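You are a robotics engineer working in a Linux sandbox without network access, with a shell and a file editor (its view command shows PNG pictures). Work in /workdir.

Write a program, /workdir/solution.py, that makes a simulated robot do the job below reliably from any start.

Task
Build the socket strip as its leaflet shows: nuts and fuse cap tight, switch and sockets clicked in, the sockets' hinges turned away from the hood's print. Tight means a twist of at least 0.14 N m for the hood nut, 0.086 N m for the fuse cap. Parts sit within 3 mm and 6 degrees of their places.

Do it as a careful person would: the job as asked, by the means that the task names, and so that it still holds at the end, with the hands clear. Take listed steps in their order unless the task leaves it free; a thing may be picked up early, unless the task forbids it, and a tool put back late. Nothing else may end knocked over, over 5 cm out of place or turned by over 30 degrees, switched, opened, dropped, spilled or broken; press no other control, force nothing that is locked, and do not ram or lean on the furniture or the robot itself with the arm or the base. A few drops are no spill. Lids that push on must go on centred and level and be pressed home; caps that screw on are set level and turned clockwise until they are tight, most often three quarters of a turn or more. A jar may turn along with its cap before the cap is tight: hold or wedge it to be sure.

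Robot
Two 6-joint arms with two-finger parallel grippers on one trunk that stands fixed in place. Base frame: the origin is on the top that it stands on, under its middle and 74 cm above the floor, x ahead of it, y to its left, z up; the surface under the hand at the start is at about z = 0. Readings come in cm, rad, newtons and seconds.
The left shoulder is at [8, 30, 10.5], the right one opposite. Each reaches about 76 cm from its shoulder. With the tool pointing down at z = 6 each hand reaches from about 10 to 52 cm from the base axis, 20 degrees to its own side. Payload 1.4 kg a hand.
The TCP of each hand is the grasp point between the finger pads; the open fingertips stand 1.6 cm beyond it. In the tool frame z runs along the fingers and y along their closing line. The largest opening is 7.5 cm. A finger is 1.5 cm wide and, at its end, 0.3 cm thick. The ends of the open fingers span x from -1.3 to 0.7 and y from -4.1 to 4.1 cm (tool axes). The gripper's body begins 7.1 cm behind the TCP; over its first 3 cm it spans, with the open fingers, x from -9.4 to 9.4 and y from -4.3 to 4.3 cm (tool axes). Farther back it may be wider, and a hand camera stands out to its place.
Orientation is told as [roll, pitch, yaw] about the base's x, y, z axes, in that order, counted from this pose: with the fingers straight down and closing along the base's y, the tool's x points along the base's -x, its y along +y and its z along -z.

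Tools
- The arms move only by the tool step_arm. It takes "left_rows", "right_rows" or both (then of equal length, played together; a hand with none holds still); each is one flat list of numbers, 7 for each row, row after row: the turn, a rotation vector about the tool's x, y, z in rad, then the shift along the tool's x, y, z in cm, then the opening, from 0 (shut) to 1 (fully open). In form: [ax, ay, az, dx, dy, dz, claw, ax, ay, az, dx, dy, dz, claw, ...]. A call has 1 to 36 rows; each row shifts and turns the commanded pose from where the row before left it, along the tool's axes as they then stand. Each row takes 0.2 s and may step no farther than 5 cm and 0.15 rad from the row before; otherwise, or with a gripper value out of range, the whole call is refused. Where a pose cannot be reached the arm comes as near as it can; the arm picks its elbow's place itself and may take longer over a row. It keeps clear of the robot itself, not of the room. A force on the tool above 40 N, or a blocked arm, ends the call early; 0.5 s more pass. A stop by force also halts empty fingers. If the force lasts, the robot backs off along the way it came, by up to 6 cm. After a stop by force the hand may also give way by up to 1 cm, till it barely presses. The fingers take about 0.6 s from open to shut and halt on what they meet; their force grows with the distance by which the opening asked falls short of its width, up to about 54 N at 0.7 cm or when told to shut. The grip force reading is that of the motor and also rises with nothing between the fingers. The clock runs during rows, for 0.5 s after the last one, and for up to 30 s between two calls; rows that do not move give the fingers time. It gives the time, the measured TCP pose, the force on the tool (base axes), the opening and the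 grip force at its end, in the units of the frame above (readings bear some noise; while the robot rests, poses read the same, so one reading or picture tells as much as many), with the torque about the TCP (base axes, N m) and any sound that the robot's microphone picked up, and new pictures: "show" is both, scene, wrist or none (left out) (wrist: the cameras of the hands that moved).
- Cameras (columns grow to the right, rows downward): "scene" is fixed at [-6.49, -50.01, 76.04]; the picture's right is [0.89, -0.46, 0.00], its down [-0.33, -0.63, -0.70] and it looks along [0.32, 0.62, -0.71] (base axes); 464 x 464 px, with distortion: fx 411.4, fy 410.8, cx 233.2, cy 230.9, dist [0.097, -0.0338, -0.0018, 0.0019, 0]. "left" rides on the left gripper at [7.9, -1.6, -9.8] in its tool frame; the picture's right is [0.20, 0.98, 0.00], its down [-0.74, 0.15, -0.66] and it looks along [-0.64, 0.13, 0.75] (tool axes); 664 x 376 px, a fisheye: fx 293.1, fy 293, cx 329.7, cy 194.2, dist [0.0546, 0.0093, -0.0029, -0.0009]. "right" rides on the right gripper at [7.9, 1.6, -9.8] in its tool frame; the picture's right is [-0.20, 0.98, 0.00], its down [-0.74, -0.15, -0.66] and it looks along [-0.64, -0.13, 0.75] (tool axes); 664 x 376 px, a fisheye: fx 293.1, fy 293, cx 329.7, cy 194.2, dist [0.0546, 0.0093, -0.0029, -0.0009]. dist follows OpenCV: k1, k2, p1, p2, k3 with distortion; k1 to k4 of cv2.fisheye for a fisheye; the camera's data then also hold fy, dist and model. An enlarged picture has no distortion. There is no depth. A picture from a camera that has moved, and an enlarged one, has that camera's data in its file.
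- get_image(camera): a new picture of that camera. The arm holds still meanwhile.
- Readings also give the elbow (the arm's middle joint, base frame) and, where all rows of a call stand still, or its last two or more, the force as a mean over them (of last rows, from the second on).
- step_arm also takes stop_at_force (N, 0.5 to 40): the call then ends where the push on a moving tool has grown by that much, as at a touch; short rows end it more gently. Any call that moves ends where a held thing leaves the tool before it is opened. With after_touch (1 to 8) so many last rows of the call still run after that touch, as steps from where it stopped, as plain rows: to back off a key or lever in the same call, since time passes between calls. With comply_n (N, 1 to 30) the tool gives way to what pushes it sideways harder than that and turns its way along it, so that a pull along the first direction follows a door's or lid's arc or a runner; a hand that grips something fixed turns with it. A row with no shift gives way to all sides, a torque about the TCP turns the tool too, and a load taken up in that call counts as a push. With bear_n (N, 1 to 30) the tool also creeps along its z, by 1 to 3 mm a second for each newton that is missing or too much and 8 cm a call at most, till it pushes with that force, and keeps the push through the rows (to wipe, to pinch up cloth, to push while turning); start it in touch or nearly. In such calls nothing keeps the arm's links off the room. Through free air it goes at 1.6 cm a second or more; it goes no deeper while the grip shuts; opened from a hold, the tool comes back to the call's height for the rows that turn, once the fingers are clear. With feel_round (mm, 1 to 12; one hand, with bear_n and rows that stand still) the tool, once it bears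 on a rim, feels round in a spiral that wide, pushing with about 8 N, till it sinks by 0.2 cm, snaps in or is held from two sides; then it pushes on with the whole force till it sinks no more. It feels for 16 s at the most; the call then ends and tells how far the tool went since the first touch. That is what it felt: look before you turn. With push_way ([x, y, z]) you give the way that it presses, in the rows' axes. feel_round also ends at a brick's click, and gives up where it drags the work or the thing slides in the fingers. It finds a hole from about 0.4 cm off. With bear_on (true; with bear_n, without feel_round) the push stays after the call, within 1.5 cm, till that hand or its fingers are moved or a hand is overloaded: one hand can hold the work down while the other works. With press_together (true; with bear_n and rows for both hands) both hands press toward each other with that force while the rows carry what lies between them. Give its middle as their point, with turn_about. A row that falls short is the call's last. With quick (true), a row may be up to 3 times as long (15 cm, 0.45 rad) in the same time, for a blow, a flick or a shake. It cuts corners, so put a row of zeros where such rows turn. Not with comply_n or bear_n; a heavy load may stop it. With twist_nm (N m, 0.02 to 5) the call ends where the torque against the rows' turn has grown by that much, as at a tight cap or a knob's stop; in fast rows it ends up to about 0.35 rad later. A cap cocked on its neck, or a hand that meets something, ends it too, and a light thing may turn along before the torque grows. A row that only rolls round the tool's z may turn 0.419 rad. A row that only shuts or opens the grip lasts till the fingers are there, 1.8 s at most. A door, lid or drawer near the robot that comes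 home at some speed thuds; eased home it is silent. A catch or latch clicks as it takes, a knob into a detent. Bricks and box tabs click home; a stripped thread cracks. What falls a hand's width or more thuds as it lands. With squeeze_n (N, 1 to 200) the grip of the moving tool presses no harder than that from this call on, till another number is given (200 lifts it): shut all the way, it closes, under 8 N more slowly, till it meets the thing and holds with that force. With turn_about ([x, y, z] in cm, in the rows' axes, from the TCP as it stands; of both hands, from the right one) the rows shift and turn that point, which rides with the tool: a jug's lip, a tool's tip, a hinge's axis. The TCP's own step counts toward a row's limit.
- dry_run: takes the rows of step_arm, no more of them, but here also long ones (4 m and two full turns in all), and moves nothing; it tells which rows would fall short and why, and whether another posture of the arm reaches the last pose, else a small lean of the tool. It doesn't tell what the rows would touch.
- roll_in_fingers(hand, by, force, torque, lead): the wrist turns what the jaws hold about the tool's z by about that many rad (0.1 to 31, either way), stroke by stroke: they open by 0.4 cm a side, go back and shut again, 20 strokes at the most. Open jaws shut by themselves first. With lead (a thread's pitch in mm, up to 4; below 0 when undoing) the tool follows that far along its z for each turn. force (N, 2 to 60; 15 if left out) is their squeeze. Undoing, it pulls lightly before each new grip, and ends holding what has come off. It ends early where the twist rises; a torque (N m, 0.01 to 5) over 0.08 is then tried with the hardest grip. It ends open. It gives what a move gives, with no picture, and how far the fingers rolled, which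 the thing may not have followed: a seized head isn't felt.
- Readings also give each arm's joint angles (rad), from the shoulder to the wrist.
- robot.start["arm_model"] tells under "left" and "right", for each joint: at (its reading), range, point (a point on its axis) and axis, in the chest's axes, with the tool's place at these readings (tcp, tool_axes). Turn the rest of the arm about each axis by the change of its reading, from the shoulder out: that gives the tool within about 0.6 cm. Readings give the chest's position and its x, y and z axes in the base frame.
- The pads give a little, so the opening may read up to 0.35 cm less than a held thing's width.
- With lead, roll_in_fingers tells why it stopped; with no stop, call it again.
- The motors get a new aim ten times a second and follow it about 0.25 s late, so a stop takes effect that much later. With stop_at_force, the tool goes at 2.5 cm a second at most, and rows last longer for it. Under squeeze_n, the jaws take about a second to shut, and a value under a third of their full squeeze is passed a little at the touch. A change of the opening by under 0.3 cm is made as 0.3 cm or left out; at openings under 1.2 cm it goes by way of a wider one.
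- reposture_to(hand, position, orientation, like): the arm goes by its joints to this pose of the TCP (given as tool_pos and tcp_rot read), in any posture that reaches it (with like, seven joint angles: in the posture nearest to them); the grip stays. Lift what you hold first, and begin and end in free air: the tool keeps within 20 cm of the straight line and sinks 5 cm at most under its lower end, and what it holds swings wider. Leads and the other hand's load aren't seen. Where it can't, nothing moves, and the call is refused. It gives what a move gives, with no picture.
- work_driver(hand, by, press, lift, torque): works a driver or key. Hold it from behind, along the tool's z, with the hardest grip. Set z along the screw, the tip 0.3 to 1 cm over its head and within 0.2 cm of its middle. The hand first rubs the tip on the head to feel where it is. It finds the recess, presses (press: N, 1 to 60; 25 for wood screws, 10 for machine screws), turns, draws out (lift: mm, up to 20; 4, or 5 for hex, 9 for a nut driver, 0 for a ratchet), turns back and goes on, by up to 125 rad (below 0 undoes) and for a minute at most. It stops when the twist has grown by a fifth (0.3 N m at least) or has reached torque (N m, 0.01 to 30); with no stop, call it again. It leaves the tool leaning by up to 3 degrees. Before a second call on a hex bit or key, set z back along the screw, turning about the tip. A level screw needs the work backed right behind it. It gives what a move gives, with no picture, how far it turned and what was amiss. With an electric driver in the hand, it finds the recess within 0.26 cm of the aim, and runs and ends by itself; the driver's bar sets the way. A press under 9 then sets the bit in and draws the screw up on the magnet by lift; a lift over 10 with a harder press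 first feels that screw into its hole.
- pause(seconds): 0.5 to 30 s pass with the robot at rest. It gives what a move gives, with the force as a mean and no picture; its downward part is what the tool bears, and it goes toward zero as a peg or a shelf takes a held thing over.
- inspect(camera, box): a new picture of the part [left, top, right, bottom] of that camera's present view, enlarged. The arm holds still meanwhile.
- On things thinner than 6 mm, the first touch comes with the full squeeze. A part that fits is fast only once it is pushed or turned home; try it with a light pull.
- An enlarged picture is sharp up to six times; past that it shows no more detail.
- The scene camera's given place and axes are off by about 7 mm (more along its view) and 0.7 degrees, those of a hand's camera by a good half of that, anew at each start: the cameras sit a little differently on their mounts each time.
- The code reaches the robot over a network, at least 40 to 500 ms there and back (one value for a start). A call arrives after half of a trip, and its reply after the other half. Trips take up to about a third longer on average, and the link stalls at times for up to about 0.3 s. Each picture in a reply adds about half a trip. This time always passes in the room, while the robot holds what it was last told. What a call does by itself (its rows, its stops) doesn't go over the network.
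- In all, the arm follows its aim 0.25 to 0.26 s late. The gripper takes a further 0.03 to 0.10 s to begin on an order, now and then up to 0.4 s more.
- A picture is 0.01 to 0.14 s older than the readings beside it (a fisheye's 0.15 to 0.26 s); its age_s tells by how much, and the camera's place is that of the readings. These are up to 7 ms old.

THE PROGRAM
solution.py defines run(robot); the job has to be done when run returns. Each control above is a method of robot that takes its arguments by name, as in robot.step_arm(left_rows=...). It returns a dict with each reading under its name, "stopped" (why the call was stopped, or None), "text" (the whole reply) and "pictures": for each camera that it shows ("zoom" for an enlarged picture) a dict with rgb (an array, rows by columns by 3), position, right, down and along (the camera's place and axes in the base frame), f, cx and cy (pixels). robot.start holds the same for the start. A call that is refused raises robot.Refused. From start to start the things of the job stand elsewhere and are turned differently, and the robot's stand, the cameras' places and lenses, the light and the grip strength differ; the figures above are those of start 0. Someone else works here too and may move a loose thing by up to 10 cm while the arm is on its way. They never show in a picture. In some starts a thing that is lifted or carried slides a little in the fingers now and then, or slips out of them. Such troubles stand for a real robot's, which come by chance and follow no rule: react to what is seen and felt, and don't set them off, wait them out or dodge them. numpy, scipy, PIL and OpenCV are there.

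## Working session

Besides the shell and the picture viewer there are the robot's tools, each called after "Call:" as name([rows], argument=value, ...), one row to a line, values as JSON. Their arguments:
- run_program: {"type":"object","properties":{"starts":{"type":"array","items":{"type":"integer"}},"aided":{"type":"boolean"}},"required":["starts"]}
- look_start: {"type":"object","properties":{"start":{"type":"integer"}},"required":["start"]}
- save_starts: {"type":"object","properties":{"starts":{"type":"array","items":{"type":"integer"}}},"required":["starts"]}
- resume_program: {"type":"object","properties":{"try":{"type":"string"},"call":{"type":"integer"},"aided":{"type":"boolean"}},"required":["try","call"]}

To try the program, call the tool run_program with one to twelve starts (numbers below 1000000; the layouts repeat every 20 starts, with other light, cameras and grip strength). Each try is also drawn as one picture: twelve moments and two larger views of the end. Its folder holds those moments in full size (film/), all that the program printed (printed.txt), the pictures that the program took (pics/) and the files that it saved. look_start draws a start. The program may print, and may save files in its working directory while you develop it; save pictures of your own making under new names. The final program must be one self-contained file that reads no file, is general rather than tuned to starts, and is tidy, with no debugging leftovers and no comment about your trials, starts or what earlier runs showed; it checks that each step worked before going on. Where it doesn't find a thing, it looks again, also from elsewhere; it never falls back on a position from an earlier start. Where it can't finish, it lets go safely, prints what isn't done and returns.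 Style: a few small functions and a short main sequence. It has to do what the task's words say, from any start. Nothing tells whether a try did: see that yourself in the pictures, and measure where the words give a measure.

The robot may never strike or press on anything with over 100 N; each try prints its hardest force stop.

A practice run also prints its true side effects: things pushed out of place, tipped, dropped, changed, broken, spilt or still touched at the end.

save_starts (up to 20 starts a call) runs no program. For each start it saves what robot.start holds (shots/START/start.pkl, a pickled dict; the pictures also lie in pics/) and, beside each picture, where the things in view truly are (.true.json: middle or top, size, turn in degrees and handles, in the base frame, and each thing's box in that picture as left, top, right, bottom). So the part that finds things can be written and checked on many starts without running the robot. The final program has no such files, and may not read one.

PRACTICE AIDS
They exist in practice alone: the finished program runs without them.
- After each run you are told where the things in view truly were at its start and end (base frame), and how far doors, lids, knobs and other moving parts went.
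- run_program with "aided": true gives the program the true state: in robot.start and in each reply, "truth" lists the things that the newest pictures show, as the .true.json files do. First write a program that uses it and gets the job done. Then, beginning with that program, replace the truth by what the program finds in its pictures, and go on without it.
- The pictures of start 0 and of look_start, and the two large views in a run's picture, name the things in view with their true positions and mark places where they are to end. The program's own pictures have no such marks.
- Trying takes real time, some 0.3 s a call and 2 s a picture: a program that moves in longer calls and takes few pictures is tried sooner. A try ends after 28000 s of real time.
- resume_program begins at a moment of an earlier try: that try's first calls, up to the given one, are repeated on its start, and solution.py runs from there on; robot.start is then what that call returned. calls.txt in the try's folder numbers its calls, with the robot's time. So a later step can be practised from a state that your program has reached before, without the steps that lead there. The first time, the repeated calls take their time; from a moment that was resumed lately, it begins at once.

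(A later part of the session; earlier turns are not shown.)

```bash
cd /workdir; cat src/i_*.py src/j_*.py src/k_*.py
```

```text
# ---------------------------------------------------------------- moving

CRUISE = 7.5  # the height at which fingertips and loads cross the table
ROOM = 0.04  # rad that joints keep from their limits


def lowest(arm, frame):
    """The height of the lowest point of the hand and its load with the tool at the frame."""
    points = hand_shape(round(arm.opening, 1)).points
    if arm.load:
        points = np.vstack([points, apply(arm.grip, arm.load.shape.points)])
    return apply(frame, points)[:, 2].min()


def raised(arm, frame, height=CRUISE):
    """The frame lifted till all is above the height, and leaned outward as far as the joints need it."""
    x, y, _ = frame[:3, 3] - arm.chain.foot
    axis = np.array([y, -x, 0]) / np.hypot(x, y)
    for inward, lean in itertools.product((0, 3, 6), np.radians(np.arange(0, 50, 2))):
        leaned = pose(frame[:3, 3] + inward * np.cross(axis, [0, 0, 1]), pose(turn=axis * lean)[:3, :3] @ frame[:3, :3])
        leaned = shift(z=max(height - lowest(arm, leaned), 0)) @ leaned
        if arm.room(leaned) > ROOM / 2:
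            return leaned
    raise Failure("the arm cannot rise there")


def straight(arm, start, end, step=2.5):
    """Joint angles along the straight way between two frames."""
    way = twist(inv(start) @ end)
    count = 1 + int(max(norm(way[:3]) / step, norm(way[3:]) / 0.14))
    frames = [start @ pose(*np.split(way * share / count, 2)) for share in range(1, count)]
    return [*(arm.solve(frame) for frame in frames if arm.room(frame) > -1), arm.solve(end)]


def leading(arm, route):
    """The route with its end pushed on by as much as friction keeps the joints back."""
    before = [arm.read, *route][-2]
    return [*route[:-1], route[-1] + DRAG * np.tanh((route[-1] - before) / 0.003)]


def upright_way(arm, frame):
    """Joint angles from the frame straight up, as far as the joints allow, and on to the height for crossing."""
    top = raised(arm, frame)
    rungs = [shift(z=z) @ frame for z in np.arange(0, min(top[2, 3] - frame[2, 3], 4.6), 1.5)]
    rungs = [frame, *itertools.takewhile(lambda rung: arm.room(rung) > 0, rungs[1:])]
    return [*map(arm.solve, rungs), *straight(arm, rungs[-1], top)]


def way_to(arm, frame):
    """The route up, across the table and down to the frame."""
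    up, down = upright_way(arm, arm.tool), upright_way(arm, frame)[::-1]
    between = np.linspace(up[-1], down[0], 2 + int(np.abs(up[-1] - down[0]).max() / 0.4))[1:-1]
    return [*up[1:], *(arm.solve(raised(arm, arm.tool_at(angles), CRUISE - 0.5)) for angles in between), *down]


def travel(arm, frame):
    route = leading(arm, way_to(arm, frame))
    if not arm.play([*route, route[-1]]):
        raise Failure("the arm was stopped on its way")


def move(arm, frame, step=2.5, **options):
    return arm.play(leading(arm, straight(arm, arm.tool, frame, step)), **options)


def shaking(route, first, last, shoulder=1.0):
    """The route with a shake on it that frees the joints from friction; its size goes from first to last."""
    sizes = np.linspace(first, last, len(route)) * (-1) ** np.arange(len(route))
    return [*(np.array(route) + sizes[:, None] * DRAG * [1, shoulder, -1, 1, 1, 1]), route[-1]]


def settle(arm, frame, tolerance=0.08, tries=3):
    """Bring the tool right to the frame."""
    goal = aim = arm.solve(frame)
    for _ in range(tries):
        miss = twist(inv(frame) @ arm.tool)
        if norm(miss[:2]) < tolerance and abs(miss[2]) < 2 * tolerance and norm(miss[3:]) < 0.01:
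            break
        arm.play(shaking([aim] * 8, 1.8, 0.6))
        aim = aim + 0.5 * (goal - arm.read)


def ease_up(arm, height):
    """Rise straight up with the joints kept free, so that the hand does not swerve."""
    rungs = [shift(z=z) @ arm.tool for z in np.linspace(0, height, 2 + int(abs(height) / 0.35))[1:]]
    route = [arm.solve(rung) for rung in itertools.takewhile(lambda rung: arm.room(rung) > -0.02, rungs)]
    arm.play(shaking(route or [arm.read], 1.2, 1.2))


def pushing(arm, angles, force):
    """The aim that makes the soft joints push the tool down with the force while they stand at the angles."""
    return angles - force * arm.chain.motion(angles + arm.error[:6])[1][2] / STIFFNESS


def press(arm, force):
    """Push straight down with the force, and let up again."""
    arm.play([pushing(arm, arm.read, share * force) for share in (0.2, 0.4, 0.6, 0.8, 1, 1, 1)])
    arm.play([pushing(arm, arm.read, share * force) for share in (0.6, 0.3, 0)])


def set_fingers(arm, opening, **options):
    arm.opening = opening
    arm.play([arm.aim], **options)


def park(arm):
    """Fold the arm up, out of the other's way."""
    side = np.sign(arm.chain.foot[1])
    spot = pointing(arm.chain.foot + [21, 5 * side, 21], 13 * side, 30)
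    if norm((arm.tool - spot)[:3, 3]) > 4:
        travel(arm, spot)
# ---------------------------------------------------------------- choosing an arm and a grip

# In a part's frame: where the fingertips go, which way the tool faces, and the part's width between the fingers.
Hold = namedtuple("Hold", "tips yaw width")
HOLDS = {
    "bar": [Hold((0, 0, 0.3), yaw, 0.6) for yaw in (0, 180)],
    "gland": [Hold((-2.05, 0, 0.7), 0, 2.77), Hold((-1.5, 0, 0.75), 180, 2.77)],
    "block": [Hold((0, 0, 0.7), yaw, 1.8 if yaw % 180 else 3.8) for yaw in range(0, 360, 90)],
    "hood": [Hold((0, 0, 1.6), yaw, 6) for yaw in (0, 180)],
    "nut": [Hold((0, 0, 0.3), yaw, 2.14) for yaw in range(0, 360, 30)],
    "fuse": [Hold((0, 0, 2.1), yaw, 0.6) for yaw in range(0, 360, 30)],
    "cap": [Hold((0, 0, 0.6), yaw, 1.94) for yaw in range(0, 360, 30)],
    "switch": [Hold((0, 0, 1.35), yaw, 3.3) for yaw in (0, 180)],
    "socket": [Hold((0, 0, 2.95), yaw, 4.35) for yaw in (90, 270)],
}
TILTS, LEANS = (0, 10, 20, 30, 40, -15, -30), (0, 8, -8, 16, -16)
Grip = namedtuple("Grip", "cost arm hold tilt lean gape goal", defaults=[0, 0, None, None])


def tool_for(hold, tilt=0, lean=0):
    """The tool's pose in the part's frame, tilted about the fingers' closing line and leaned to a side."""
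    rise = np.abs(np.sin(np.radians([tilt, lean]))) @ [0.5, hold.width / 3 * (hold.tips[2] < 1)]
    return shift(z=rise) @ pointing(hold.tips, hold.yaw, tilt) @ spin(x=lean) @ shift(z=-FINGERTIP)


def holding(part, grip):
    """The tool's pose once the fingers are shut. Only a bar is narrow enough to follow their lean."""
    return tool_for(grip.hold, grip.tilt, 0 if part.kind == "bar" else grip.lean)


def clearance(scene, part, tool, width):
    """The gap, up to 1 cm, between the hand and everything but the part."""
    hand = hand_shape(round(width, 1))
    gap = min(1, 3 * apply(tool, hand.points)[:, 2].min())
    for other in scene.obstacles(but=part):
        if other.shape.gap(apply(inv(other.frame), tool[None, :3, 3]), 17) < 17:
            gap = other.shape.gap(apply(inv(other.frame) @ tool, hand.wire), gap)
            gap = hand.gap(apply(inv(tool) @ other.frame, other.shape.points), gap)
    return gap


def risk(scene, arm, part, tool, width, rise=2.5):
    """How undesirable it is to have the hand there and rise from there: infinite if it cannot be."""
    room = arm.room(tool)
    room = min(room, arm.room(shift(z=rise) @ tool)) if room > 0 else 0
    gap = clearance(scene, part, tool, width) if room > ROOM / 2 else -1
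    if gap < -0.4:
        return np.inf
    snags = sum(np.exp(-norm(arm.solve(tool) - snag) ** 2 / 0.15) for snag in arm.snags)
    cramped = max(15 - norm((tool[:3, 3] - arm.chain.foot)[:2]), 0) / 2
    return 0.15 / room + 10 * (1 - gap) ** 3 + 20 * snags + cramped


def ranked(grips):
    return sorted((grip for grip in grips if grip.cost < np.inf), key=lambda grip: grip.cost)


def leaning(grips):
    return [grip._replace(cost=grip.cost + (lean / 5) ** 2, lean=lean) for grip in grips for lean in LEANS]


def taking(scene, part, start, grips, most=8):
    """The best of the grips that can be had with the part at the start; among others the fingers open less."""
    found = []
    for grip in ranked(grips):
        if len(found) >= most and grip.cost > found[most - 1].cost:
            break
        for spare, extra in ((1.4, 0), (0.7, 2)):
            gape = min(grip.hold.width + spare, WIDEST)
            cost = risk(scene, grip.arm, part, start @ tool_for(grip.hold, grip.tilt, grip.lean), gape, 1.8)
            found = ranked([*found, grip._replace(cost=grip.cost + cost + extra, gape=gape)])
            if cost < 3:
                break
    return found[:most]


def leaving(scene, part, grip, goals):
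    """The grip with the best of the goals for it to leave the part at."""
    costs = [risk(scene, grip.arm, part, goal @ holding(part, grip), grip.hold.width + 0.3) for goal in goals]
    return grip._replace(cost=grip.cost + min(costs), goal=goals[np.argmin(costs)])


def seating_grips(scene, part):
    """The grips with which the part can be brought to the mouth of its seat: upright, unless the part is round."""
    mouth = shift(z=FITS[part.kind].entry) @ scene.strip.frame @ part.seat
    goals = [mouth @ spin(z=turn) for turn in range(0, 360, part.symmetry or 30)]
    holds, grips = HOLDS[part.kind], []
    for arm, tilt in itertools.product(scene.arms, [0] if part.symmetry else TILTS[:3]):
        if part.symmetry:
            grips += [leaving(scene, part, Grip(0, arm, hold), goals) for hold in holds]
        elif part.kind == "fuse" or len(yaw_span(arm, apply(mouth, (0, 0, 0.5)))) > 12:
            grip = leaving(scene, part, Grip((tilt / 8) ** 2, arm, holds[0], tilt), goals)
            grips += [grip._replace(hold=hold, goal=grip.goal @ spin(z=-hold.yaw)) for hold in holds]
    return ranked(grips)


def yaw_span(arm, point):
    """The longest run of headings, clockwise in steps of 10 degrees, in which the hand can stand over a point."""
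    runs = itertools.groupby(range(360, -361, -10), lambda yaw: arm.room(pointing(point, yaw)) > 0.08)
    return max((list(yaws) for fine, yaws in runs if fine), key=len, default=[])


def free_places(scene, part):
    """Poses on the open table between the arms and the strip where the part would have room."""
    x, y = scene.strip.frame[:2, 3]
    spots = itertools.product(np.arange(17, x + 13, 2.0), np.arange(y - 28, y + 28, 2.0))
    places = [shift(*spot) @ spin(z=turn) for spot in spots for turn in range(0, 360, 30)]
    outline = part.shape.points * [1, 1, 0] if part.is_long else disc(part.radius, [0], MAT, sides=8).points
    outline = np.vstack([outline * share + [0, 0, 0.2] for share in (0, 0.3, 0.6, 1)])[::1 + len(outline) // 20]
    points = np.array([apply(place, outline) for place in places])
    room = np.full(len(places), 2.5)
    for other in scene.obstacles(but=part):
        local = apply(inv(other.frame), points)
        outside = np.maximum(other.low - local, local - other.high)[..., :2]
        room = np.minimum(room, norm(np.maximum(outside, 0), axis=2).min(1))
    return [place for place, gap in zip(places, room) if gap >= max(np.sort(room)[-200], 1)]


def relay_grips(scene, part, seating):
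    """Grips that bring the part to a free place from which a seating grip can take it."""
    grips = [Grip((tilt / 15) ** 2, arm, hold, tilt) for arm in scene.arms for hold in HOLDS[part.kind] for tilt in TILTS]
    seating = [grip for grip in seating if grip.cost < seating[0].cost + 2][:None if part.symmetry else 1]
    places, found = free_places(scene, part), []
    ease = [max(grip.arm.room(place @ tool_for(grip.hold, grip.tilt)) for grip in seating) for place in places]
    for grip in taking(scene, part, part.frame, leaning(grips) if part.symmetry else grips):
        tool = holding(part, grip)
        merit = [min(room, grip.arm.room(place @ tool), 0.3) - 0.002 * norm((place - part.frame)[:2, 3])
                 for place, room in zip(places, ease)]
        goals = [places[index] for index in np.argsort(merit)[-12:]]
        goals = [goal for goal in goals if any(then.cost < seating[0].cost + 3 for then in taking(scene, part, goal, seating, 1))]
        found += [leaving(scene, part, grip, goals)] if goals else []
    return ranked(found)


def load_gap(arm, angles):
    """How far the load stays from the middle of the robot's pole and arms."""
    if not arm.load:
        return np.inf
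    robot = np.vstack([arm.chain.spine(angles)[:24], arm.partner.spine, POLE])
    local = apply(inv(arm.tool_at(angles) @ arm.grip), robot)
    return norm(local - np.clip(local, arm.load.low, arm.load.high), axis=1).min()


def can_reach(arm, tool):
    """Whether the arm and its load can get to a pose without meeting the robot, once the other arm is out of the way."""
    park(arm.partner)
    with contextlib.suppress(Failure):
        route = way_to(arm, tool)
        return all(load_gap(arm, angles) >= min(load_gap(arm, arm.read) - 0.5, 8) for angles in route) and arm.allows(route)


def choose_grip(scene, part):
    """The grip to take a part with, and whether it can seat the part; if not, it has a free place as its goal."""
    seating = seating_grips(scene, part)
    options = [(grip, True) for grip in taking(scene, part, part.frame, leaning(seating) if part.kind == "bar" else seating)]
    if seating and part is not scene.fuse and (not options or options[0][0].cost > seating[0].cost + 6):
        options += [(grip._replace(cost=grip.cost + seating[0].cost + 3), False) for grip in relay_grips(scene, part, seating)]
    for grip, direct in sorted(options, key=lambda option: option[0].cost):
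        if can_reach(grip.arm, part.frame @ tool_for(grip.hold, grip.tilt, grip.lean)):
            return grip, direct
    raise Failure(f"no hand can take the {part.name}")
# ---------------------------------------------------------------- finding things

# The order in which parts are looked for: those that could be taken for others come first.
SEARCH_ORDER = ["hood", "socket", "switch", "block", "cap", "holder", "bar", "gland", "nut"]
WORK_AREA = (-26, 2.5, 0), np.array([26, 34.5])  # its middle, from the leaflet's foot, and half its size
EYE_HEIGHT = 26


def viewpoints(scene, points, earlier):
    """Arms and tool poses for looking at points on the table: the best first, and not as pictures were taken before."""
    middle, options = np.mean(points, axis=0) * [1, 1, 0], []
    arms = [arm for arm in scene.arms if arm.load] or scene.arms
    for arm, yaw, tilt, side in itertools.product(arms, range(0, 360, 20), (-15, 0, 15, 30, 45), (-0.45, 0, 0.45)):
        tool = pointing((0, 0, 0), yaw, tilt)
        ray = (tool @ arm.mount)[:3, :3] @ (side, -0.45, 1)
        tool = shift(*middle + EYE_HEIGHT * ray / ray[2] - (tool @ arm.mount)[:3, 3]) @ tool
        tool = shift(z=max(CRUISE + 1 - lowest(arm, tool), 0)) @ tool
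        if arm.room(tool) > ROOM and norm((tool[:3, 3] - arm.chain.foot)[:2]) > 21:
            across, down, depth = apply(inv(tool @ arm.mount), points).T
            angles, hidden = arm.solve(tool), arm.load is not None and arm.load.kind == "hood" and not side
            cost = 25 * (1 - (ray[2] / norm(ray)) ** 4) + 12 * np.hypot(across / depth, 1.8 * (down / depth + 0.45)).max()
            cost += sum(15 * max(1 - norm(angles - picture.read), 0) for picture in earlier if picture.arm is arm)
            cost += 2 * norm(angles - arm.read) + 50 * (hidden or load_gap(arm, angles) < 9)
            options.append((cost, arm, tool))
    return [option[1:] for option in sorted(options, key=lambda option: option[0])]


def view(scene, points, earlier=()):
    """A list with a wide picture of points on the table; it is empty if no hand can get there."""
    for arm, tool in viewpoints(scene, points, earlier)[:12]:
        if clearance(scene, arm.load, tool, WIDEST) == 1 and can_reach(arm, tool):
            if not arm.load:
                arm.opening = WIDEST
            with contextlib.suppress(Failure):
                travel(arm, tool)
            return [arm.picture(apply(arm.tool @ arm.mount, (0, 0, 10)), 1000)]
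    return []


def search(scene, part, hints=()):
    """Look for a part where it was or seems to be, then all over the work area; returns the pictures that this took."""
    part = scene.holder if part is scene.fuse else part
    near = [] if part.frame is None else [part.ends(part.frame)] * 3
    pictures, least = [], GOOD if part is scene.strip else SURE
    for points in near + [[spot] for spot in [*hints, *scene.spots * 2]]:
        for _ in range(3):
            latest = view(scene, points, pictures)
            pictures += latest
            fit = latest and scene.spot(latest, part, np.mean(points, axis=0), 18, closely=not part.is_long)
            if not fit or fit.quality < least - 0.12:
                break
            if fit.quality > least and clarity(latest[0], part, fit.frame) > 0.1:
                scene.place(part, fit.frame, pictures[-2:])
                return pictures
            points = part.ends(fit.frame)
    raise Failure(f"the {part.name} is not to be seen")


def find_workplace(scene, pictures):
    """The workplace reaches from the yellow line on the base's right to the wooden foot of the leaflet behind it."""
    x, y = scene.strip.frame[:2, 3]
    ahead, right = level_grid((x + 10, y - 14), (x + 36, y + 14), 0), level_grid((x - 15, y - 44), (x + 15, y - 18), 0)
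    wood, yellow = likeness(pictures, ahead, WOOD).mean(0), likeness(pictures, right, YELLOW).mean(1)
    rise = wood[GRID:] - wood[:-GRID]
    if min(rise.max(), yellow.max()) < 0.08:
        raise Failure("the bounds of the workplace are not to be seen")
    scene.set_workplace(shift(ahead[0, rise.argmax(), 0] + 0.2, right[yellow.argmax(), 0, 1] + 31.1))


def find_part(scene, pictures, part):
    """Find a part in pictures of the work area. Black ones, which look like shadows, always get a closer look."""
    middle, reach = apply(scene.workplace, WORK_AREA[0]), WORK_AREA[1]
    fit = scene.spot(pictures, part, middle, reach)
    if fit.quality > SURE and SIGNS[part.name][0] != BLACK:
        return scene.place(part, fit.frame, pictures)
    frames = [fit.frame] if fit.quality > FAIR else []
    frames += [tries[0] for _, tries in likely_places(pictures, part, middle[:2], reach, scene.obstacles(but=part))[:4]]
    search(scene, part, [apply(frame, part.centre) for frame in frames])


def survey(scene):
    """Find the base, look over the work area round it and note where the parts are."""
    for arm in scene.arms:
        arm.reset_aim()
        park(arm)
        if not any(find_fingers(arm.picture(arm.tool[:3, 3], radius)) for radius in (5.6, 7, 4.8)):
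            raise Failure(f"the {arm.hand} camera does not show its fingers")
    scene.spots = [(32, y, 0) for y in (20, 5, 35, -10, 50, -25)]
    pictures = search(scene, scene.strip)
    rows = [[(x, y, 0) for x in (-18, -2, 14)][::way] for y, way in ((28, 1), (10, -1), (-8, 1), (-26, -1))]
    scene.spots = list(scene.strip.frame[:3, 3] + np.vstack(rows))
    for spot in scene.spots[::-1]:
        pictures += view(scene, [spot])
    scene.place(scene.strip, scene.strip.frame, pictures)
    find_workplace(scene, pictures)
    for part in (part for kind in SEARCH_ORDER for part in scene.parts if part.kind == kind):
        find_part(scene, pictures, part)
    for picture in pictures:
        picture.update()
    find_workplace(scene, pictures)


def confirm(scene, arm, part, least):
    """Look closely at a part under the hand and correct its place; returns whether it was seen there."""
    in_holder = part is scene.fuse and part.frame[2, 3] < 1
    part = scene.holder if in_holder else part
    picture = arm.picture(part.middle, max(part.radius + 1.5, 4.5))
    scene.calibration.forget(part, 0.4, 4)
    fit = scene.match(picture, part.body, scene.calibration.expect(picture, part)[1])
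    if part.frame[2, 3] < 0.2 and part.radius < 4:
        rival = scene.spot([picture], part, part.middle, 2.5)
        if rival.quality > max(fit.quality + 0.015, least) and not part.is_near(rival.frame, 0.5, 10):
            fit, part.frame = rival, flat(rival.frame)
    if fit.quality > least:
        scene.measure(picture, part, FAIR)
        scene.make_room(part)
    if in_holder:
        scene.fuse.frame = part.frame @ shift(z=0.4)
    return fit.quality > least
```

```bash
cd /workdir; cat src/l_*.py src/m_*.py
```

```text
# ---------------------------------------------------------------- picking and placing

SQUEEZE = {"fuse": 15, "hood": 30}
HARDEST = 200


def in_fingers(arm, along, turn):
    """The covariance of the load's pose: it can slide along the pads and turn about the closing line."""
    back = np.kron(np.eye(2), arm.grip[:3, :3].T)
    return back @ leeway([along, 0.07, 0.6 * along], [0.2 + 0.25 * turn, turn, 0.5 + 0.25 * turn]) @ back.T


def measure_load(scene, picture, along, turn):
    """Fit the part in the hand; a good fit corrects the grip."""
    arm = picture.arm
    fit = scene.match(picture, Body(arm.load.shape, picture.tool @ arm.grip), in_fingers(arm, along, turn))
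    if fit.quality > GOOD:
        arm.grip = inv(picture.tool) @ fit.frame
    return fit.quality > GOOD


def look_at_load(scene, arm):
    """Find how the load lies in the fingers, even if it has slid."""
    part = arm.load
    picture = arm.picture(apply(arm.tool @ arm.grip, (part.low + part.high) / 2), max(part.radius + 1.5, 4))
    return measure_load(scene, picture, 0.2, 1) or measure_load(scene, picture, 0.6, 10)


def grasp(arm, tool, width, squeeze):
    """Bring the open fingers round something that is so wide, and close them."""
    move(arm, shift(z=0.25) @ tool)
    settle(arm, tool, 0.12, 2)
    if norm((arm.tool - tool)[:3, 3] * [1, 1, 0.7]) > 0.5:
        arm.snags.append(arm.read)
        raise Failure(f"the {arm.hand} hand does not get to its grip")
    set_fingers(arm, 0, squeeze_n=squeeze)
    if abs(arm.width + 0.05 - width) > 0.4:
        set_fingers(arm, min(max(width, arm.width) + 1, WIDEST))
        raise Failure(f"the {arm.hand} fingers missed their grip")


def reach_for(scene, part, grip, least):
    """Bring the open hand over a part; returns whether that is seen where it was thought to be."""
    before, tool = part.frame, tool_for(grip.hold, grip.tilt, grip.lean)
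    grip.arm.opening = grip.gape
    travel(grip.arm, raised(grip.arm, part.frame @ tool, part.frame[2, 3] + part.high[2] + 1))
    if not confirm(scene, grip.arm, part, least):
        search(scene, part)
        return False
    return part.is_near(before, 1.5, 12)


def pick(scene, part, grip):
    arm = grip.arm
    grasp(arm, part.frame @ tool_for(grip.hold, grip.tilt, grip.lean), grip.hold.width, SQUEEZE.get(part.kind, 45))
    # The pads centre the part; the rest is as the hand has met it.
    ideal, met = inv(holding(part, grip)), inv(arm.tool) @ part.frame
    along, _, down = apply(met, grip.hold.tips) - apply(ideal, grip.hold.tips)
    arm.load, arm.grip = part, shift(along, 0, down) @ ideal
    if part.frame[2, 3] > 0.2:
        ease_up(arm, 2)
    travel(arm, raised(arm, arm.tool))
    if not look_at_load(scene, arm):
        raise Failure(f"the {part.name} is not to be seen in the fingers")


def release(arm):
    """Open the fingers a little round the load."""
    part = arm.load
    part.frame, arm.load = arm.tool @ arm.grip, None
    arm.play([arm.read])
    set_fingers(arm, WIDEST if part.kind == "hood" else max(arm.width + 0.8, 1.3))


def let_go(arm):
    """Release the load and draw the fingers off it."""
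    part = arm.load
    release(arm)
    ease_up(arm, apply(part.frame, part.shape.points)[:, 2].max() - lowest(arm, arm.tool) + 0.8)


def put_down(scene, arm, place):
    part = arm.load
    travel(arm, shift(z=1) @ place @ inv(arm.grip))
    arm.play(shaking(straight(arm, arm.tool, shift(z=-0.15) @ place @ inv(arm.grip), 0.2), 1.2, 0.6))
    let_go(arm)
    part.frame = flat(part.frame)


def fetch(scene, part):
    """Take the part in a grip that can seat it, by way of a free place if need be; returns the arm."""
    least = SURE
    for _ in range(7):
        for arm in scene.arms:
            if arm.load is part:
                return arm
        if part.frame is None:
            search(scene, part)
        grip, direct = choose_grip(scene, part)
        if direct:
            part.seat = inv(scene.strip.frame) @ shift(z=-FITS[part.kind].entry) @ grip.goal
        if not reach_for(scene, part, grip, least if part.frame[2, 3] < 0.2 or part is scene.fuse else FAIR):
            least = GOOD
            continue
        pick(scene, part, grip)
        if not direct:
            put_down(scene, grip.arm, grip.goal)
    raise Failure(f"the {part.name} cannot be brought to hand")
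# ---------------------------------------------------------------- bringing parts into their seats

# Heights over the seat at which a part first meets it and at which it comes to rest, and the spacing of trial spots.
# A part with a square foot goes in with one corner first: that corner, its dips in degrees and how far inside it starts.
Fitting = namedtuple("Fitting", "entry rest spacing corner dips insets", defaults=[(0, 0)] * 3)
FITS = {
    "bar": Fitting(0.58, 0, 0),
    "gland": Fitting(1.8, 0, 0.06, (0.13, 1.29), (12, 8), (0.14, 0.25)),
    "block": Fitting(0.5, 0, 0.06, (0.9, 1.9), (10, 5), (0.25, 0.25)),
    "hood": Fitting(1.9, 0, 0.1),
    "nut": Fitting(1.7, 0.6, 0.08),
    "fuse": Fitting(2.63, 1.6, 0.06),
    "cap": Fitting(0.76, 0.55, 0.055),
    "switch": Fitting(1.78, 0.7, 0.06, (0.98, 1.39), (8, 6), (0.25, 0.25)),
    "socket": Fitting(1.33, 0.2, 0.07),
}


def seat_picture(scene, arm, part):
    return arm.picture(apply(scene.strip.frame @ part.seat, (0, 0, 0.5 + FITS[part.kind].entry)),
                       min(max(part.radius + 2, 6), 12))


def look_at_seat(scene, arm, part, least=FAIR):
    """A picture of a part's seat, and where that is."""
    picture = seat_picture(scene, arm, part)
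    scene.calibration.forget(scene.strip, 0.4, 2)
    strip = scene.measure(picture, scene.strip, least)
    if strip.quality < least:
        raise Failure("the strip is not where it was")
    return picture, strip.frame @ part.seat


def sight(scene, arm, least=FAIR):
    """Look at the load and the strip together; returns where the load's seat is."""
    picture, goal = look_at_seat(scene, arm, arm.load, least)
    if not measure_load(scene, picture, 0.1, 0.7):
        look_at_load(scene, arm)
    return goal


def seating(scene, arm, part, heights):
    """Look for a part that was let go at these heights over its seat; returns the seat and its pose from there."""
    picture, goal = look_at_seat(scene, arm, part)
    fit = best(scene.match(picture, Body(part.shape, goal @ shift(z=z)), leeway([0.23, 0.2, 0.23], 3)) for z in heights)
    if fit.quality < FAIR:
        part.frame, part.entered = flat(goal), False
        raise Failure(f"the {part.name} is not to be seen at its seat")
    part.frame = fit.frame
    return goal, inv(goal) @ fit.frame


def trace(arm, goal, tool, places, step=0.1, size=1.2):
    """Shake the tool along a line of places; they are shifts of its pose in the goal's frame."""
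    places = np.array(places, float)
    way = [np.linspace(a, b, 2 + int(norm(b - a) / step))[1:] for a, b in zip(places, places[1:])]
    arm.play(shaking([arm.solve(goal @ shift(*place) @ tool) for place in np.vstack(way)], size, size))


def approach(scene, arm):
    """Carry the load to its seat; the hood stays to one side, as it would hide the strip."""
    part = arm.load
    over = shift(z=FITS[part.kind].entry + 1) @ scene.strip.frame @ part.seat @ inv(arm.grip)
    if part.kind == "hood":
        side = scene.strip.frame[:3, 1] * np.sign(scene.strip.frame[:3, 1] @ (arm.chain.foot - over[:3, 3]))
        over = raised(arm, shift(*8 * side) @ over, 6.7)
    travel(arm, over)


def hover(scene, arm):
    """Bring the load over its seat; returns where that is. In doubt, the strip is looked for from higher up."""
    approach(scene, arm)
    try:
        goal = sight(scene, arm, GOOD)
    except Failure:
        search(scene, scene.strip)
        approach(scene, arm)
        goal = sight(scene, arm)
    if arm.load.kind == "hood":
        move(arm, raised(arm, goal @ inv(arm.grip), 6.4))
        trace(arm, goal, inv(arm.grip), [(0, 0, 6), (0, 0, FITS["hood"].entry + 0.5)], 0.3)
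    return goal


def is_fast(scene, arm):
    """Pull lightly at the load and set it back; returns whether the strip came along with it."""
    def height():
        picture = seat_picture(scene, arm, arm.load)
        strip = scene.match(picture, scene.strip.body, leeway([0.2, 0.2, 0.35], [2, 2, 1]))
        return (inv(strip.frame) @ picture.tool @ arm.grip)[2, 3]
    before, start = height(), arm.tool
    ease_up(arm, 0.9)
    gained = height() - before
    arm.play(shaking(straight(arm, arm.tool, shift(z=-0.1) @ start, 0.25), 1.2, 0.8))
    return gained < 0.3


def level_way(top, bottom):
    return [shift(z=z) for z in [top] * 4 + list(np.linspace(top, bottom, 8))]


def corner_way(fit, sides):
    """Poses over the seat: a corner dips in, slides into the mouth's corner, and the part comes upright."""
    keys = np.array([(-1, 0.35, 1), (-1, -0.3, 1), (0.5, -0.35, 1), (0.6, -0.65, 0), (0.3, -0.75, 0)])
    corner, insets, dips = np.multiply(sides, [fit.corner, fit.insets, fit.dips])
    way = []
    for share in [0] * 5 + list(np.linspace(0, 4, 30)):
        inset, z, dip = (np.interp(share, range(5), column) for column in keys.T)
        way.append(shift(*corner + inset * insets, fit.entry + z) @ spin(-dip * dips[1], dip * dips[0]) @ shift(*-corner))
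    return way


def corner_ways(scene, arm, goal):
    """The ways in with a corner first for which the hand has room, the best first."""
    part, fit = arm.load, FITS[arm.load.kind]
    ways = [corner_way(fit, sides) for sides in itertools.product((1, -1), repeat=2)]
    costs = [risk(scene, arm, part, goal @ shift(z=0.15) @ way[12] @ inv(arm.grip), arm.width) for way in ways]
    upright = level_way(fit.entry + 0.4, fit.entry - 0.75)
    return [ways[index] for index in np.argsort(costs) if costs[index] < np.inf] or [upright]


def peck(arm, goal, spot, way):
    """Follow a way down on a spot of the goal with the load; returns where it has got to."""
    arm.play(shaking([arm.solve(goal @ shift(*spot) @ frame @ inv(arm.grip)) for frame in way], 1.8, 1.3))
    return (inv(goal) @ arm.tool @ arm.grip)[:3, 3]


def spiral(count, spacing):
    return spacing * np.sqrt(count) * np.array([np.cos(2.4 * count), np.sin(2.4 * count)])


def tip_in(scene, arm, goal):
    """Get a square foot into the mouth of its seat, one corner first; returns where the seat is."""
    fit, ways = FITS[arm.load.kind], corner_ways(scene, arm, goal)
    for tries in range(8):
        peck(arm, goal, spiral(tries // 2, fit.spacing), ways[tries % len(ways)])
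        goal = sight(scene, arm)
        if (inv(goal) @ arm.tool @ arm.grip)[2, 3] < fit.entry - 0.33:
            return goal
    raise Failure(f"the {arm.load.name} does not enter its seat")


def tap_round(arm, goal):
    """Tap spot after spot with the load; returns where the seat is, and whether the load went into its mouth.

    How far a small part is from the camera is seen poorly, so the height of its first touch corrects that."""
    part, fit = arm.load, FITS[arm.load.kind]
    ray = (arm.tool @ arm.mount - arm.tool @ arm.grip)[:3, 3] * (part.radius < 2)
    drop = min(0.6 * (fit.entry - fit.rest), 0.33)
    for tries in range(13 if part.kind == "cap" else 8):
        way = level_way(fit.entry + 0.4, fit.entry - (0.75 if tries else 1))
        error = peck(arm, goal, spiral(max(tries - 1, 0), fit.spacing), way)[2] - fit.entry
        if error < -(drop if tries else 1.6 * drop):
            return goal, True
        if ray.any() and (error > 0.1 or not tries):
            goal = shift(*ray * error / ray[2]) @ goal
    return goal, False


def tap_in(scene, arm, goal):
    """Get the load into the mouth of its seat; returns where that is. The cap is in once its thread holds it."""
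    for _ in range(3):
        goal, entered = tap_round(arm, goal)
        if is_fast(scene, arm) if arm.load.kind == "cap" else entered:
            return goal
        goal = hover(scene, arm)
    raise Failure(f"the {arm.load.name} does not enter its seat")


def sink(arm, goal):
    """Work the load down from the mouth of its seat; returns whether it got to where it comes to rest."""
    fit, misses = FITS[arm.load.kind], 0
    place = (inv(goal) @ arm.tool @ arm.grip)[:3, 3]
    while place[2] > fit.rest + 0.2 and misses < 10:
        way = level_way(place[2] + 0.3 * (misses > 0), max(place[2] - 0.7, fit.rest - 0.4))
        reached = peck(arm, goal, place[:2] + spiral(misses, fit.spacing), way)
        place, misses = (reached, 0) if reached[2] < max(place[2] - 0.25, fit.rest + 0.2) else (place, misses + 1)
    return not misses


def insert(scene, arm):
    """Bring the load from wherever it is into its seat; returns whether it went all the way down."""
    goal = (tip_in if any(FITS[arm.load.kind].dips) else tap_in)(scene, arm, hover(scene, arm))
    return arm.load.kind == "cap" or sink(arm, goal)
```

```bash
cd /workdir; cat src/n_*.py src/o_*.py; cat dev/harness.py
```

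```text
# ---------------------------------------------------------------- the ways in which parts are fitted

TWIST = 0.2  # N m at which a nut or the cap is left
SNAP_FORCES = (34, 40, 44)


def sweep(arm, goal, tool, x):
    """Push a bar from side to side between the open fingers, so that its ends pass over their slots."""
    set_fingers(arm, 1.0)
    trace(arm, goal, tool, [(x, y, 0) for y in (0, 0.6, -0.6, 0.6, 0)], 0.12)


def nudge(arm, goal, tool, push):
    """Draw a bar along by the push with a light grip, and sweep it."""
    x = (inv(goal) @ arm.tool)[0, 3] - tool[0, 3]
    set_fingers(arm, 0, squeeze_n=6)
    trace(arm, goal, tool, [(x, 0, 0), (x + push, 0, 0)], 0.08)
    sweep(arm, goal, tool, x + push - 0.15 * np.sign(push))


def bar_rest(scene, arm, part, goal, tool):
    """Look at a bar from where both its ends show; returns its seat, its pose from there and which ends are up."""
    ease_up(arm, 1.4)
    arm.opening = 3.5
    move(arm, goal @ shift(z=1.6) @ tool @ shift(1.5))
    picture, goal = look_at_seat(scene, arm, part)
    fits, lift = {}, FITS["bar"].entry
    for low, high in itertools.product((0, 1), repeat=2):
        frame = goal @ shift(z=lift * (low + high) / 2) @ pose(turn=(0, lift * (low - high) / (2 * part.high[0]), 0))
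        fits[low, high] = scene.match(picture, Body(part.shape, frame), leeway([0.23, 0.15, 0.05], [2, 0.25, 1]))
    ends = max(fits, key=lambda ends: fits[ends].quality)
    if fits[ends].quality < FAIR:
        part.frame = flat(goal)
        raise Failure(f"the {part.name} is not to be seen at its seat")
    part.frame = fits[ends].frame
    return goal, inv(goal) @ part.frame, ends


def lay_bar(scene, arm, part):
    """Set a bar on its slots and nudge it till its own weight drops it in, one end after the other."""
    goal, near = hover(scene, arm), np.sign(arm.grip[0, 0])
    held = inv(arm.grip)
    tool = pointing((held[0, 3], 0, 0.85 + FINGERTIP), heading(held @ DOWN))
    x, touch = -0.3 * near, held[2, 3] + FITS["bar"].entry - tool[2, 3]
    trace(arm, goal, tool, [(x, 0, touch + 1), (x, 0, touch + 0.4), (x, 0, touch - 0.1)], 0.07, 1.6)
    arm.load, part.frame = None, goal
    sweep(arm, goal, tool, x)
    push = 0.8 * near
    for _ in range(8):
        nudge(arm, goal, tool, push)
        goal, off, (low, high) = bar_rest(scene, arm, part, goal, tool)
        if not low and not high and norm(off[:2, 3]) < 0.2:
            return ease_up(arm, 1)
        push = 0.55 * (low - high) - off[0, 3] if low != high else -0.4 * np.sign(off[0, 3]) - off[0, 3]
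        arm.opening = 1.3
        trace(arm, goal, tool, [(0, off[1, 3], z) for z in (1.6, 1, 0)], 0.15)
    raise Failure(f"the {part.name} does not drop into its slots")


def set_in(scene, arm, part):
    """Fit a part that its own weight takes home."""
    insert(scene, arm)
    let_go(arm)
    _, off = seating(scene, arm, part, [0, 0.5])
    if norm(off[:2, 3]) > 0.3 or off[2, 3] > 0.3:
        raise Failure(f"the {part.name} has not gone home")


def set_hood(scene, arm, part):
    if not insert(scene, arm):
        raise Failure("the hood does not go down")
    scene.strip.frame = flat(arm.tool @ arm.grip @ inv(part.seat))
    let_go(arm)


def start_in(scene, arm, part):
    """Leave the part in its seat to be fastened, unless it is there from an earlier attempt."""
    if not part.entered:
        insert(scene, arm)
        let_go(arm)
        part.entered = True


def come_over(arm, tool):
    if norm((arm.tool - tool)[:2, 3]) > 2:
        travel(arm, tool)


def stroke(arm, point, width, yaws):
    """Grip a knob at the point and turn it through the yaws, pressing down so that the strip cannot turn along.

    Returns whether the twist rose on the way."""
    now = np.mean(yaws) + wrap(heading(arm.tool @ DOWN) - np.mean(yaws))
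    back = np.linspace(now, yaws[0], 2 + int(abs(now - yaws[0]) / 8))
    arm.play([arm.solve(pointing(point, yaw)) for yaw in back] + shaking([arm.solve(pointing(point, yaws[0]))] * 5, 1.8, 0.6))
    set_fingers(arm, 0, squeeze_n=HARDEST)
    if abs(arm.width + 0.1 - width) > 0.4:
        raise Failure("the fingers missed the knob")
    route = [pushing(arm, arm.solve(pointing(point, yaw)), 22) for yaw in yaws]
    arm.play(route[:1] * 2)
    stopped = not arm.play(route, twist_nm=TWIST)
    arm.play([arm.read])
    set_fingers(arm, width + 1.2)
    return stopped


def screw_on(scene, arm, part):
    """Fit a nut or the cap: it is tight when it is down and the twist rises again at once in a slow stroke."""
    hold, stopped = HOLDS[part.kind][0], False
    start_in(scene, arm, part)
    arm.opening = hold.width + 1.2
    over = apply(scene.strip.frame @ part.seat, (0, 0, 2.6 + FINGERTIP))
    come_over(arm, pointing(over, yaw_span(arm, over)[1]))
    for count in range(24):
        if stopped or count % 4 == 0:
            goal, off = seating(scene, arm, part, [0, 0.4])
            point = apply(goal, (0, 0, hold.tips[2] + 0.1 + FINGERTIP))
            first, *_, last = yaw_span(arm, point)
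        if not stopped or off[2, 3] > 0.3:
            stopped = stroke(arm, point, hold.width, np.arange(first, last, -7.5))
        elif stopped := stroke(arm, point, hold.width, np.arange(50, -50, -3) + (first + last) / 2):
            return ease_up(arm, 2.3)
    raise Failure(f"the {part.name} does not get tight")


def snap(scene, arm):
    """Press the load home till it holds against a light pull."""
    for force in SNAP_FORCES:
        press(arm, force)
        if is_fast(scene, arm):
            return let_go(arm)
    raise Failure(f"the {arm.load.name} does not click in")


def snap_socket(scene, arm, _):
    insert(scene, arm)
    set_fingers(arm, 0, squeeze_n=HARDEST)
    snap(scene, arm)


def snap_switch(scene, arm, part):
    """The switch is carried by its rim, but pressed home by its top, with the fingertips on the rim."""
    tool = tool_for(Hold((0, 0, 2.1), heading(inv(arm.grip) @ DOWN), 2.4))
    start_in(scene, arm, part)
    arm.opening = 4
    come_over(arm, scene.strip.frame @ part.seat @ shift(z=1.5) @ tool)
    goal, off = seating(scene, arm, part, [0.1, 0.6])
    grasp(arm, goal @ shift(z=max(off[2, 3], 0)) @ tool, 2.4, HARDEST)
    arm.load, arm.grip = part, inv(arm.tool) @ part.frame
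    snap(scene, arm)


FITTERS = {"bar": lay_bar, "gland": set_in, "block": set_in, "hood": set_hood, "nut": screw_on, "fuse": set_in,
           "cap": screw_on, "switch": snap_switch, "socket": snap_socket}
# ---------------------------------------------------------------- the job


def get_clear(arm):
    """Raise the hand, with nothing in its fingers but its load."""
    if not arm.load and not arm.opening:
        set_fingers(arm, min(arm.width + 0.8, WIDEST))
    if lowest(arm, arm.tool) < 6:
        ease_up(arm, min(6.5 - lowest(arm, arm.tool), 3))
        travel(arm, raised(arm, arm.tool))


def take_stock(scene, part):
    """After a mishap: note a part that has left the fingers, get the hands clear and find the strip again."""
    for arm in scene.arms:
        if arm.load and part.entered:
            release(arm)
        elif arm.load and arm.width < HOLDS[part.kind][0].width / 3:
            part.frame, arm.load = flat(arm.tool @ arm.grip), None
        get_clear(arm)
    search(scene, scene.strip)


def mount(scene, part):
    arm = None
    for attempt in range(5):
        try:
            if attempt:
                take_stock(scene, part)
            arm = arm if part.entered else fetch(scene, part)
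            FITTERS[part.kind](scene, arm, part)
            return scene.seat(part)
        except (Failure, scene.robot.Refused) as failure:
            print(f"{part.name}: {failure}")
    raise Failure(f"the {part.name} could not be fitted")


def withdraw(scene):
    """Put down whatever is still held and fold the arms up."""
    for arm in scene.arms:
        with contextlib.suppress(Failure, scene.robot.Refused):
            if arm.load and arm.load.entered:
                release(arm)
            get_clear(arm)
            if arm.load:
                put_down(scene, arm, max(free_places(scene, arm.load), key=lambda place: arm.room(place @ inv(arm.grip))))
            park(arm)


def run(robot):
    scene = Scene(robot)
    try:
        survey(scene)
        for part in scene.kit:
            mount(scene, part)
        print("The socket strip is built.")
    except (Failure, robot.Refused) as failure:
        print(f"Stopped: {failure}. Not fitted:", ", ".join(part.name for part in scene.kit if part not in scene.seated))
    withdraw(scene)
# dev helpers for runs: exec after prod.py
import re,pickle,time,traceback,sys
KIND={'strip base':'base','brown bus bar':'brown bar','green bus bar':'green bar','blue bus bar':'blue bar','terminal block':'block','strip gland':'gland','strip hood':'hood','cartridge fuse':'fuse','hood nut':'nut','snap-in socket':'socket','rocker switch':'switch','fuse cap':'cap'}
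def part_frame(t):
    n=KIND[t['name']]; F=shift(*t['centre'][:2])@spin(z=t['yaw'])
    if n=='gland': F=F@spin(z=90)@shift(x=1.31)
    if n=='fuse': F=F@shift(z=.4)
    return F
def aided(scene,things):
    for t in things:
        if t['name'] in KIND:
            for p in scene.parts:
                if p.name==KIND[t['name']] and p.frame is None:
                    p.frame=part_frame(t); scene.calibration.forget(p,.3,3)
                    if p.kind=='fuse': scene.holder.frame=flat(p.frame); scene.calibration.forget(scene.holder,.3,3)
                    break
    x,y=scene.strip.frame[:2,3]
    if scene.workplace is None: scene.set_workplace(shift(49.6,6.3) if x<28 else shift(54.8,11.5 if y<17 else 21.5 if y<25 else 31.5))
    scene.spots=[(x+a,y+b,0) for b,w in((28,1),(10,-1),(-8,1),(-26,-1)) for a in(-18,-2,14)[::w]]
def _pack(r):
    r=dict(r); r['pictures']={k:dict(v,rgb=cv2.imencode('.png',v['rgb'],[16,1])[1]) for k,v in (r.get('pictures') or {}).items()}; return r
def _unpack(r):
    for v in r['pictures'].values(): v['rgb']=cv2.imdecode(v['rgb'],1)
    return r
def heard(text): return [l for l in text.split('\n') if l.strip() and not re.match(r'(t|left_[\w ]+|right_[\w ]+|chest \w+|truth|(left|right) joints allow.*):',l)]
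LIMIT,FAILS=1900,6
class Abort(BaseException): pass
class Tap:
    """wraps the robot: counts and logs calls"""
    def __init__(s,robot,first=0,quiet=False):
        s.robot=robot; s.start=robot.start; s.Refused=robot.Refused; s.n=first; s.t=s.t0=robot.start.get('t',0); s.failures=0; s.truth=None; s.quiet=quiet
        s.f=open('trace.txt','w'); s.log=open('/dev/null' if quiet else 'log.pkl','wb'); pickle.dump(_pack(robot.start),s.log)
        global TAP; TAP=s
    def __getattr__(s,name):
        f=getattr(s.robot,name)
        def call(**k):
            if s.t-s.t0>LIMIT or s.failures>FAILS: raise Abort
            try: r=f(**k)
            except s.Refused as e:
                s.n+=1; pickle.dump((s.n,name,k,str(e)),s.log); s.say('REFUSED',name,e); res('REFUSED',name,str(e)[:200]); raise
            s.truth=r.get('truth') or s.truth; s.n+=1; s.t=r.get('t',s.t)
            if not s.quiet: pickle.dump((s.n,name,k,_pack(r)),s.log); s.log.flush()
            if name not in('inspect','get_image'):
                h='left' if 'left_rows' in k or k.get('hand')=='left' else 'right'
                o={a:(len(b)//7 if 'rows' in a else b) for a,b in k.items() if a not in('position','orientation')}
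                s.say(name,o,'t',r.get('t'),r.get(h+'_tool_pos'),'F',r.get(h+'_ft_force'),'w',r.get(h+'_gripper_width'),' | '.join(heard(r['text']))[:400])
                if name=='step_arm' and (r['stopped'] and 'twist' not in r['stopped'] or 'sound' in r['text'] or 'out of reach' in r['text']): res('   !',' | '.join(heard(r['text']))[:200])
            return r
        return call
    def say(s,*a): print(f'[{s.n}]',*a,file=s.f,flush=True)
TAP=None
def res(*a):
    if TAP: print(f'[{TAP.n} {TAP.t:.0f}s]',*a,file=open('res.txt','a')); TAP.say('RES',*a)
def vec(F):
    e=twist(F); return '(%+.0f %+.0f %+.0f|%+.1f %+.1f %+.1f)'%(*e[:3]*100,*np.degrees(e[3:]))
def at(F): return 'None' if F is None else '(%.1f %.1f %.1f|%.0f)'%(*F[:3,3],heading(F))
def state(scene):
    P=scene.parts; C=scene.calibration
    return dict(start=scene.first,arms=[{k:(P.index(v) if k=='load' and v else v) for k,v in a.__dict__.items() if k not in('robot','chain','lens','partner')} for a in scene.arms],
        frames=[p.frame for p in P],seats=[p.seat for p in P],seated=[P.index(p) for p in scene.seated],spread=C.spread.copy(),last=[C.last[a] for a in scene.arms],
        station=scene.workplace,spots=scene.spots,extra={k:v for k,v in scene.__dict__.items() if isinstance(v,(int,float,np.ndarray))})
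def checkpoint(scene,name=''):
    if not TAP.quiet: pickle.dump(state(scene),open(f'state{TAP.n}.pkl','wb'))
    res('==== CHECKPOINT',name)
def restore(robot,st):
    now=robot.start; robot.start=st['start']; scene=Scene(robot); P=scene.parts
    for a,d,l in zip(scene.arms,st['arms'],st['last']):
        a.__dict__.update(d); a.load=P[d['load']] if d['load'] is not None else None; scene.calibration.last[a]=l
    for p,s in zip(P,st['seats']): p.seat=s
    for i in st['seated']: scene.seat(P[i])
    for p,f in zip(P,st['frames']): p.frame=f
    scene.calibration.spread=st['spread']; scene.set_workplace(st['station']); scene.spots=st['spots']; scene.__dict__.update(st['extra'])
    return scene
def resume(robot,run,n,quiet=False): return restore(Tap(robot,n,quiet),pickle.load(open(f'/workdir/runs/{run}/state{n}.pkl','rb')))
def hook(name,owner=None):
    def deco(g):
        f=getattr(owner,name) if owner else globals()[name]
        def w(*a,**k): return g(f,*a,**k)
        if owner: setattr(owner,name,w)
        else:
            globals()[name]=w
            for k,v in FITTERS.items():
                if v is f: FITTERS[k]=w
    return deco
@hook('__init__',Scene)
def _(f,self,robot): f(self,robot); self.first=dict(robot.start)
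DRAW=True
@hook('match',Scene)
def _(f,self,picture,body,spread):
    fit=f(self,picture,body,spread)
    if TAP and DRAW:
        name=([p.name for p in self.parts if p.shape is body.shape] or ['x'])[0]; d=twist(inv(body.frame)@fit.frame)
        TAP.say(f'  fit {name} q={fit.quality:.2f} n={fit.count} d={d[:3].round(2)} {np.degrees(d[3:]).round(1)}')
        A=picture.arm; pickle.dump(dict(n=picture.n,hand=A.hand,eye=picture.frame,tool=picture.tool,width=picture.width,name=name,prior=body.frame,spread=spread,frame=fit.frame,q=fit.quality,
            load=A.load and self.parts.index(A.load),grip=A.grip,frames=[p.frame for p in self.parts],seats=[p.seat for p in self.parts],seated=[self.parts.index(p) for p in self.seated],truth=TAP.truth,why=sys._getframe(3).f_code.co_name+'/'+sys._getframe(2).f_code.co_name),open('fits.pkl','ab'))
        b=body._replace(frame=fit.frame); picture.im=draw(picture,b,self.around(picture,b),getattr(picture,'im',None),k=1)
        cv2.imwrite(f'fit{picture.n:04d}.jpg',picture.im[...,::-1],[1,90])
    return fit
@hook('picture',Arm)
def _(f,self,*a):
    p=f(self,*a); p.n=TAP.n if TAP else 0; return p
def mute(f,*a,**k):
    global DRAW; old,DRAW=DRAW,False
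    try: return f(*a,**k)
    finally: DRAW=old
@hook('spot',Scene)
def _(f,self,pictures,part,*a,**k):
    fit=f(self,pictures,part,*a,**k) if k.get('closely') and part.symmetry==0 else mute(f,self,pictures,part,*a,**k)
    if TAP: TAP.say(f'  spot {part.name} q={fit.quality:.2f} n={fit.count}',at(fit.frame))
    return fit
@hook('place',Scene)
def _(f,self,part,*a): mute(f,self,part,*a); res('place',part.name,at(part.frame))
@hook('find_fingers')
def _(f,p):
    m=p.arm.mount; ok=f(p); res('fingers',p.arm.hand,ok,vec(inv(m)@p.arm.mount)); return ok
@hook('sight')
def _(f,scene,arm,*a):
    b0=scene.strip.frame; g=f(scene,arm,*a)
    res('  sight',vec(inv(g)@arm.tool@arm.grip),'base',(scene.strip.frame-b0)[:2,3].round(1),'w',arm.width); return g
@hook('seating')
def _(f,scene,arm,part,heights):
    b0=scene.strip.frame; g,o=f(scene,arm,part,heights); res('  seating',vec(o),'base',(scene.strip.frame-b0)[:2,3].round(1)); return g,o
@hook('pick')
def _(f,scene,part,grip):
    res('pick',part.name,at(part.frame),grip.arm.hand,'cost %.1f'%grip.cost,'yaw',grip.hold.yaw,'tilt',grip.tilt,'lean',grip.lean,'to',at(grip.goal)); f(scene,part,grip)
    res('   grip off',vec(holding(part,grip)@grip.arm.grip),'w',grip.arm.width)
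@hook('reach_for')
def _(f,scene,part,grip,least):
    b=part.frame; ok=f(scene,part,grip,least)
    if not ok: res('   ELSEWHERE',part.name,at(b),'->',at(part.frame))
    return ok
@hook('find_workplace')
def _(f,scene,pics): f(scene,pics); res('workplace',at(scene.workplace))
@hook('peck')
def _(f,arm,*a):
    p=f(arm,*a); res('    peck %+.0f %+.0f %+.0f F%.0f'%(*p*100,arm.reading('ft_force')[2])); return p
@hook('stroke')
def _(f,arm,point,width,yaws):
    s=f(arm,point,width,yaws); res('    stroke %.0f..%.0f'%(yaws[0],yaws[-1]),'STOP at %.0f'%heading(arm.tool@DOWN) if s else ''); return s
@hook('is_fast')
def _(f,scene,arm):
    s=f(scene,arm); res('  fast',s); return s
@hook('search')
def _(f,scene,part,*a): res('SEARCH',part.name); return f(scene,part,*a)
@hook('bar_rest')
def _(f,scene,*a):
    b0=scene.strip.frame; g,o,e=f(scene,*a); res('  bar',e,vec(o),'base',(scene.strip.frame-b0)[:2,3].round(1)); return g,o,e
@hook('mount')
def _(f,scene,part): checkpoint(scene,part.name); return f(scene,part)
@hook('__init__',Failure)
def _(f,self,*a):
    f(self,*a)
    if 'too short' not in a[0] and 'rise' not in a[0]:
        res('FAILURE',*a)
        if TAP: TAP.failures+=1
_run=run
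def run(robot):
    t0=time.process_time()
    try: _run(Tap(robot))
    except Abort: print('ABORTED')
    res('END cpu %.0f'%(time.process_time()-t0))
def go_on(scene):
    try:
        for part in scene.kit:
            if part not in scene.seated: mount(scene,part)
        print('built')
    except Failure as e: print('Stopped',e)
    except Abort: return print('ABORTED')
    withdraw(scene); res('END')
```

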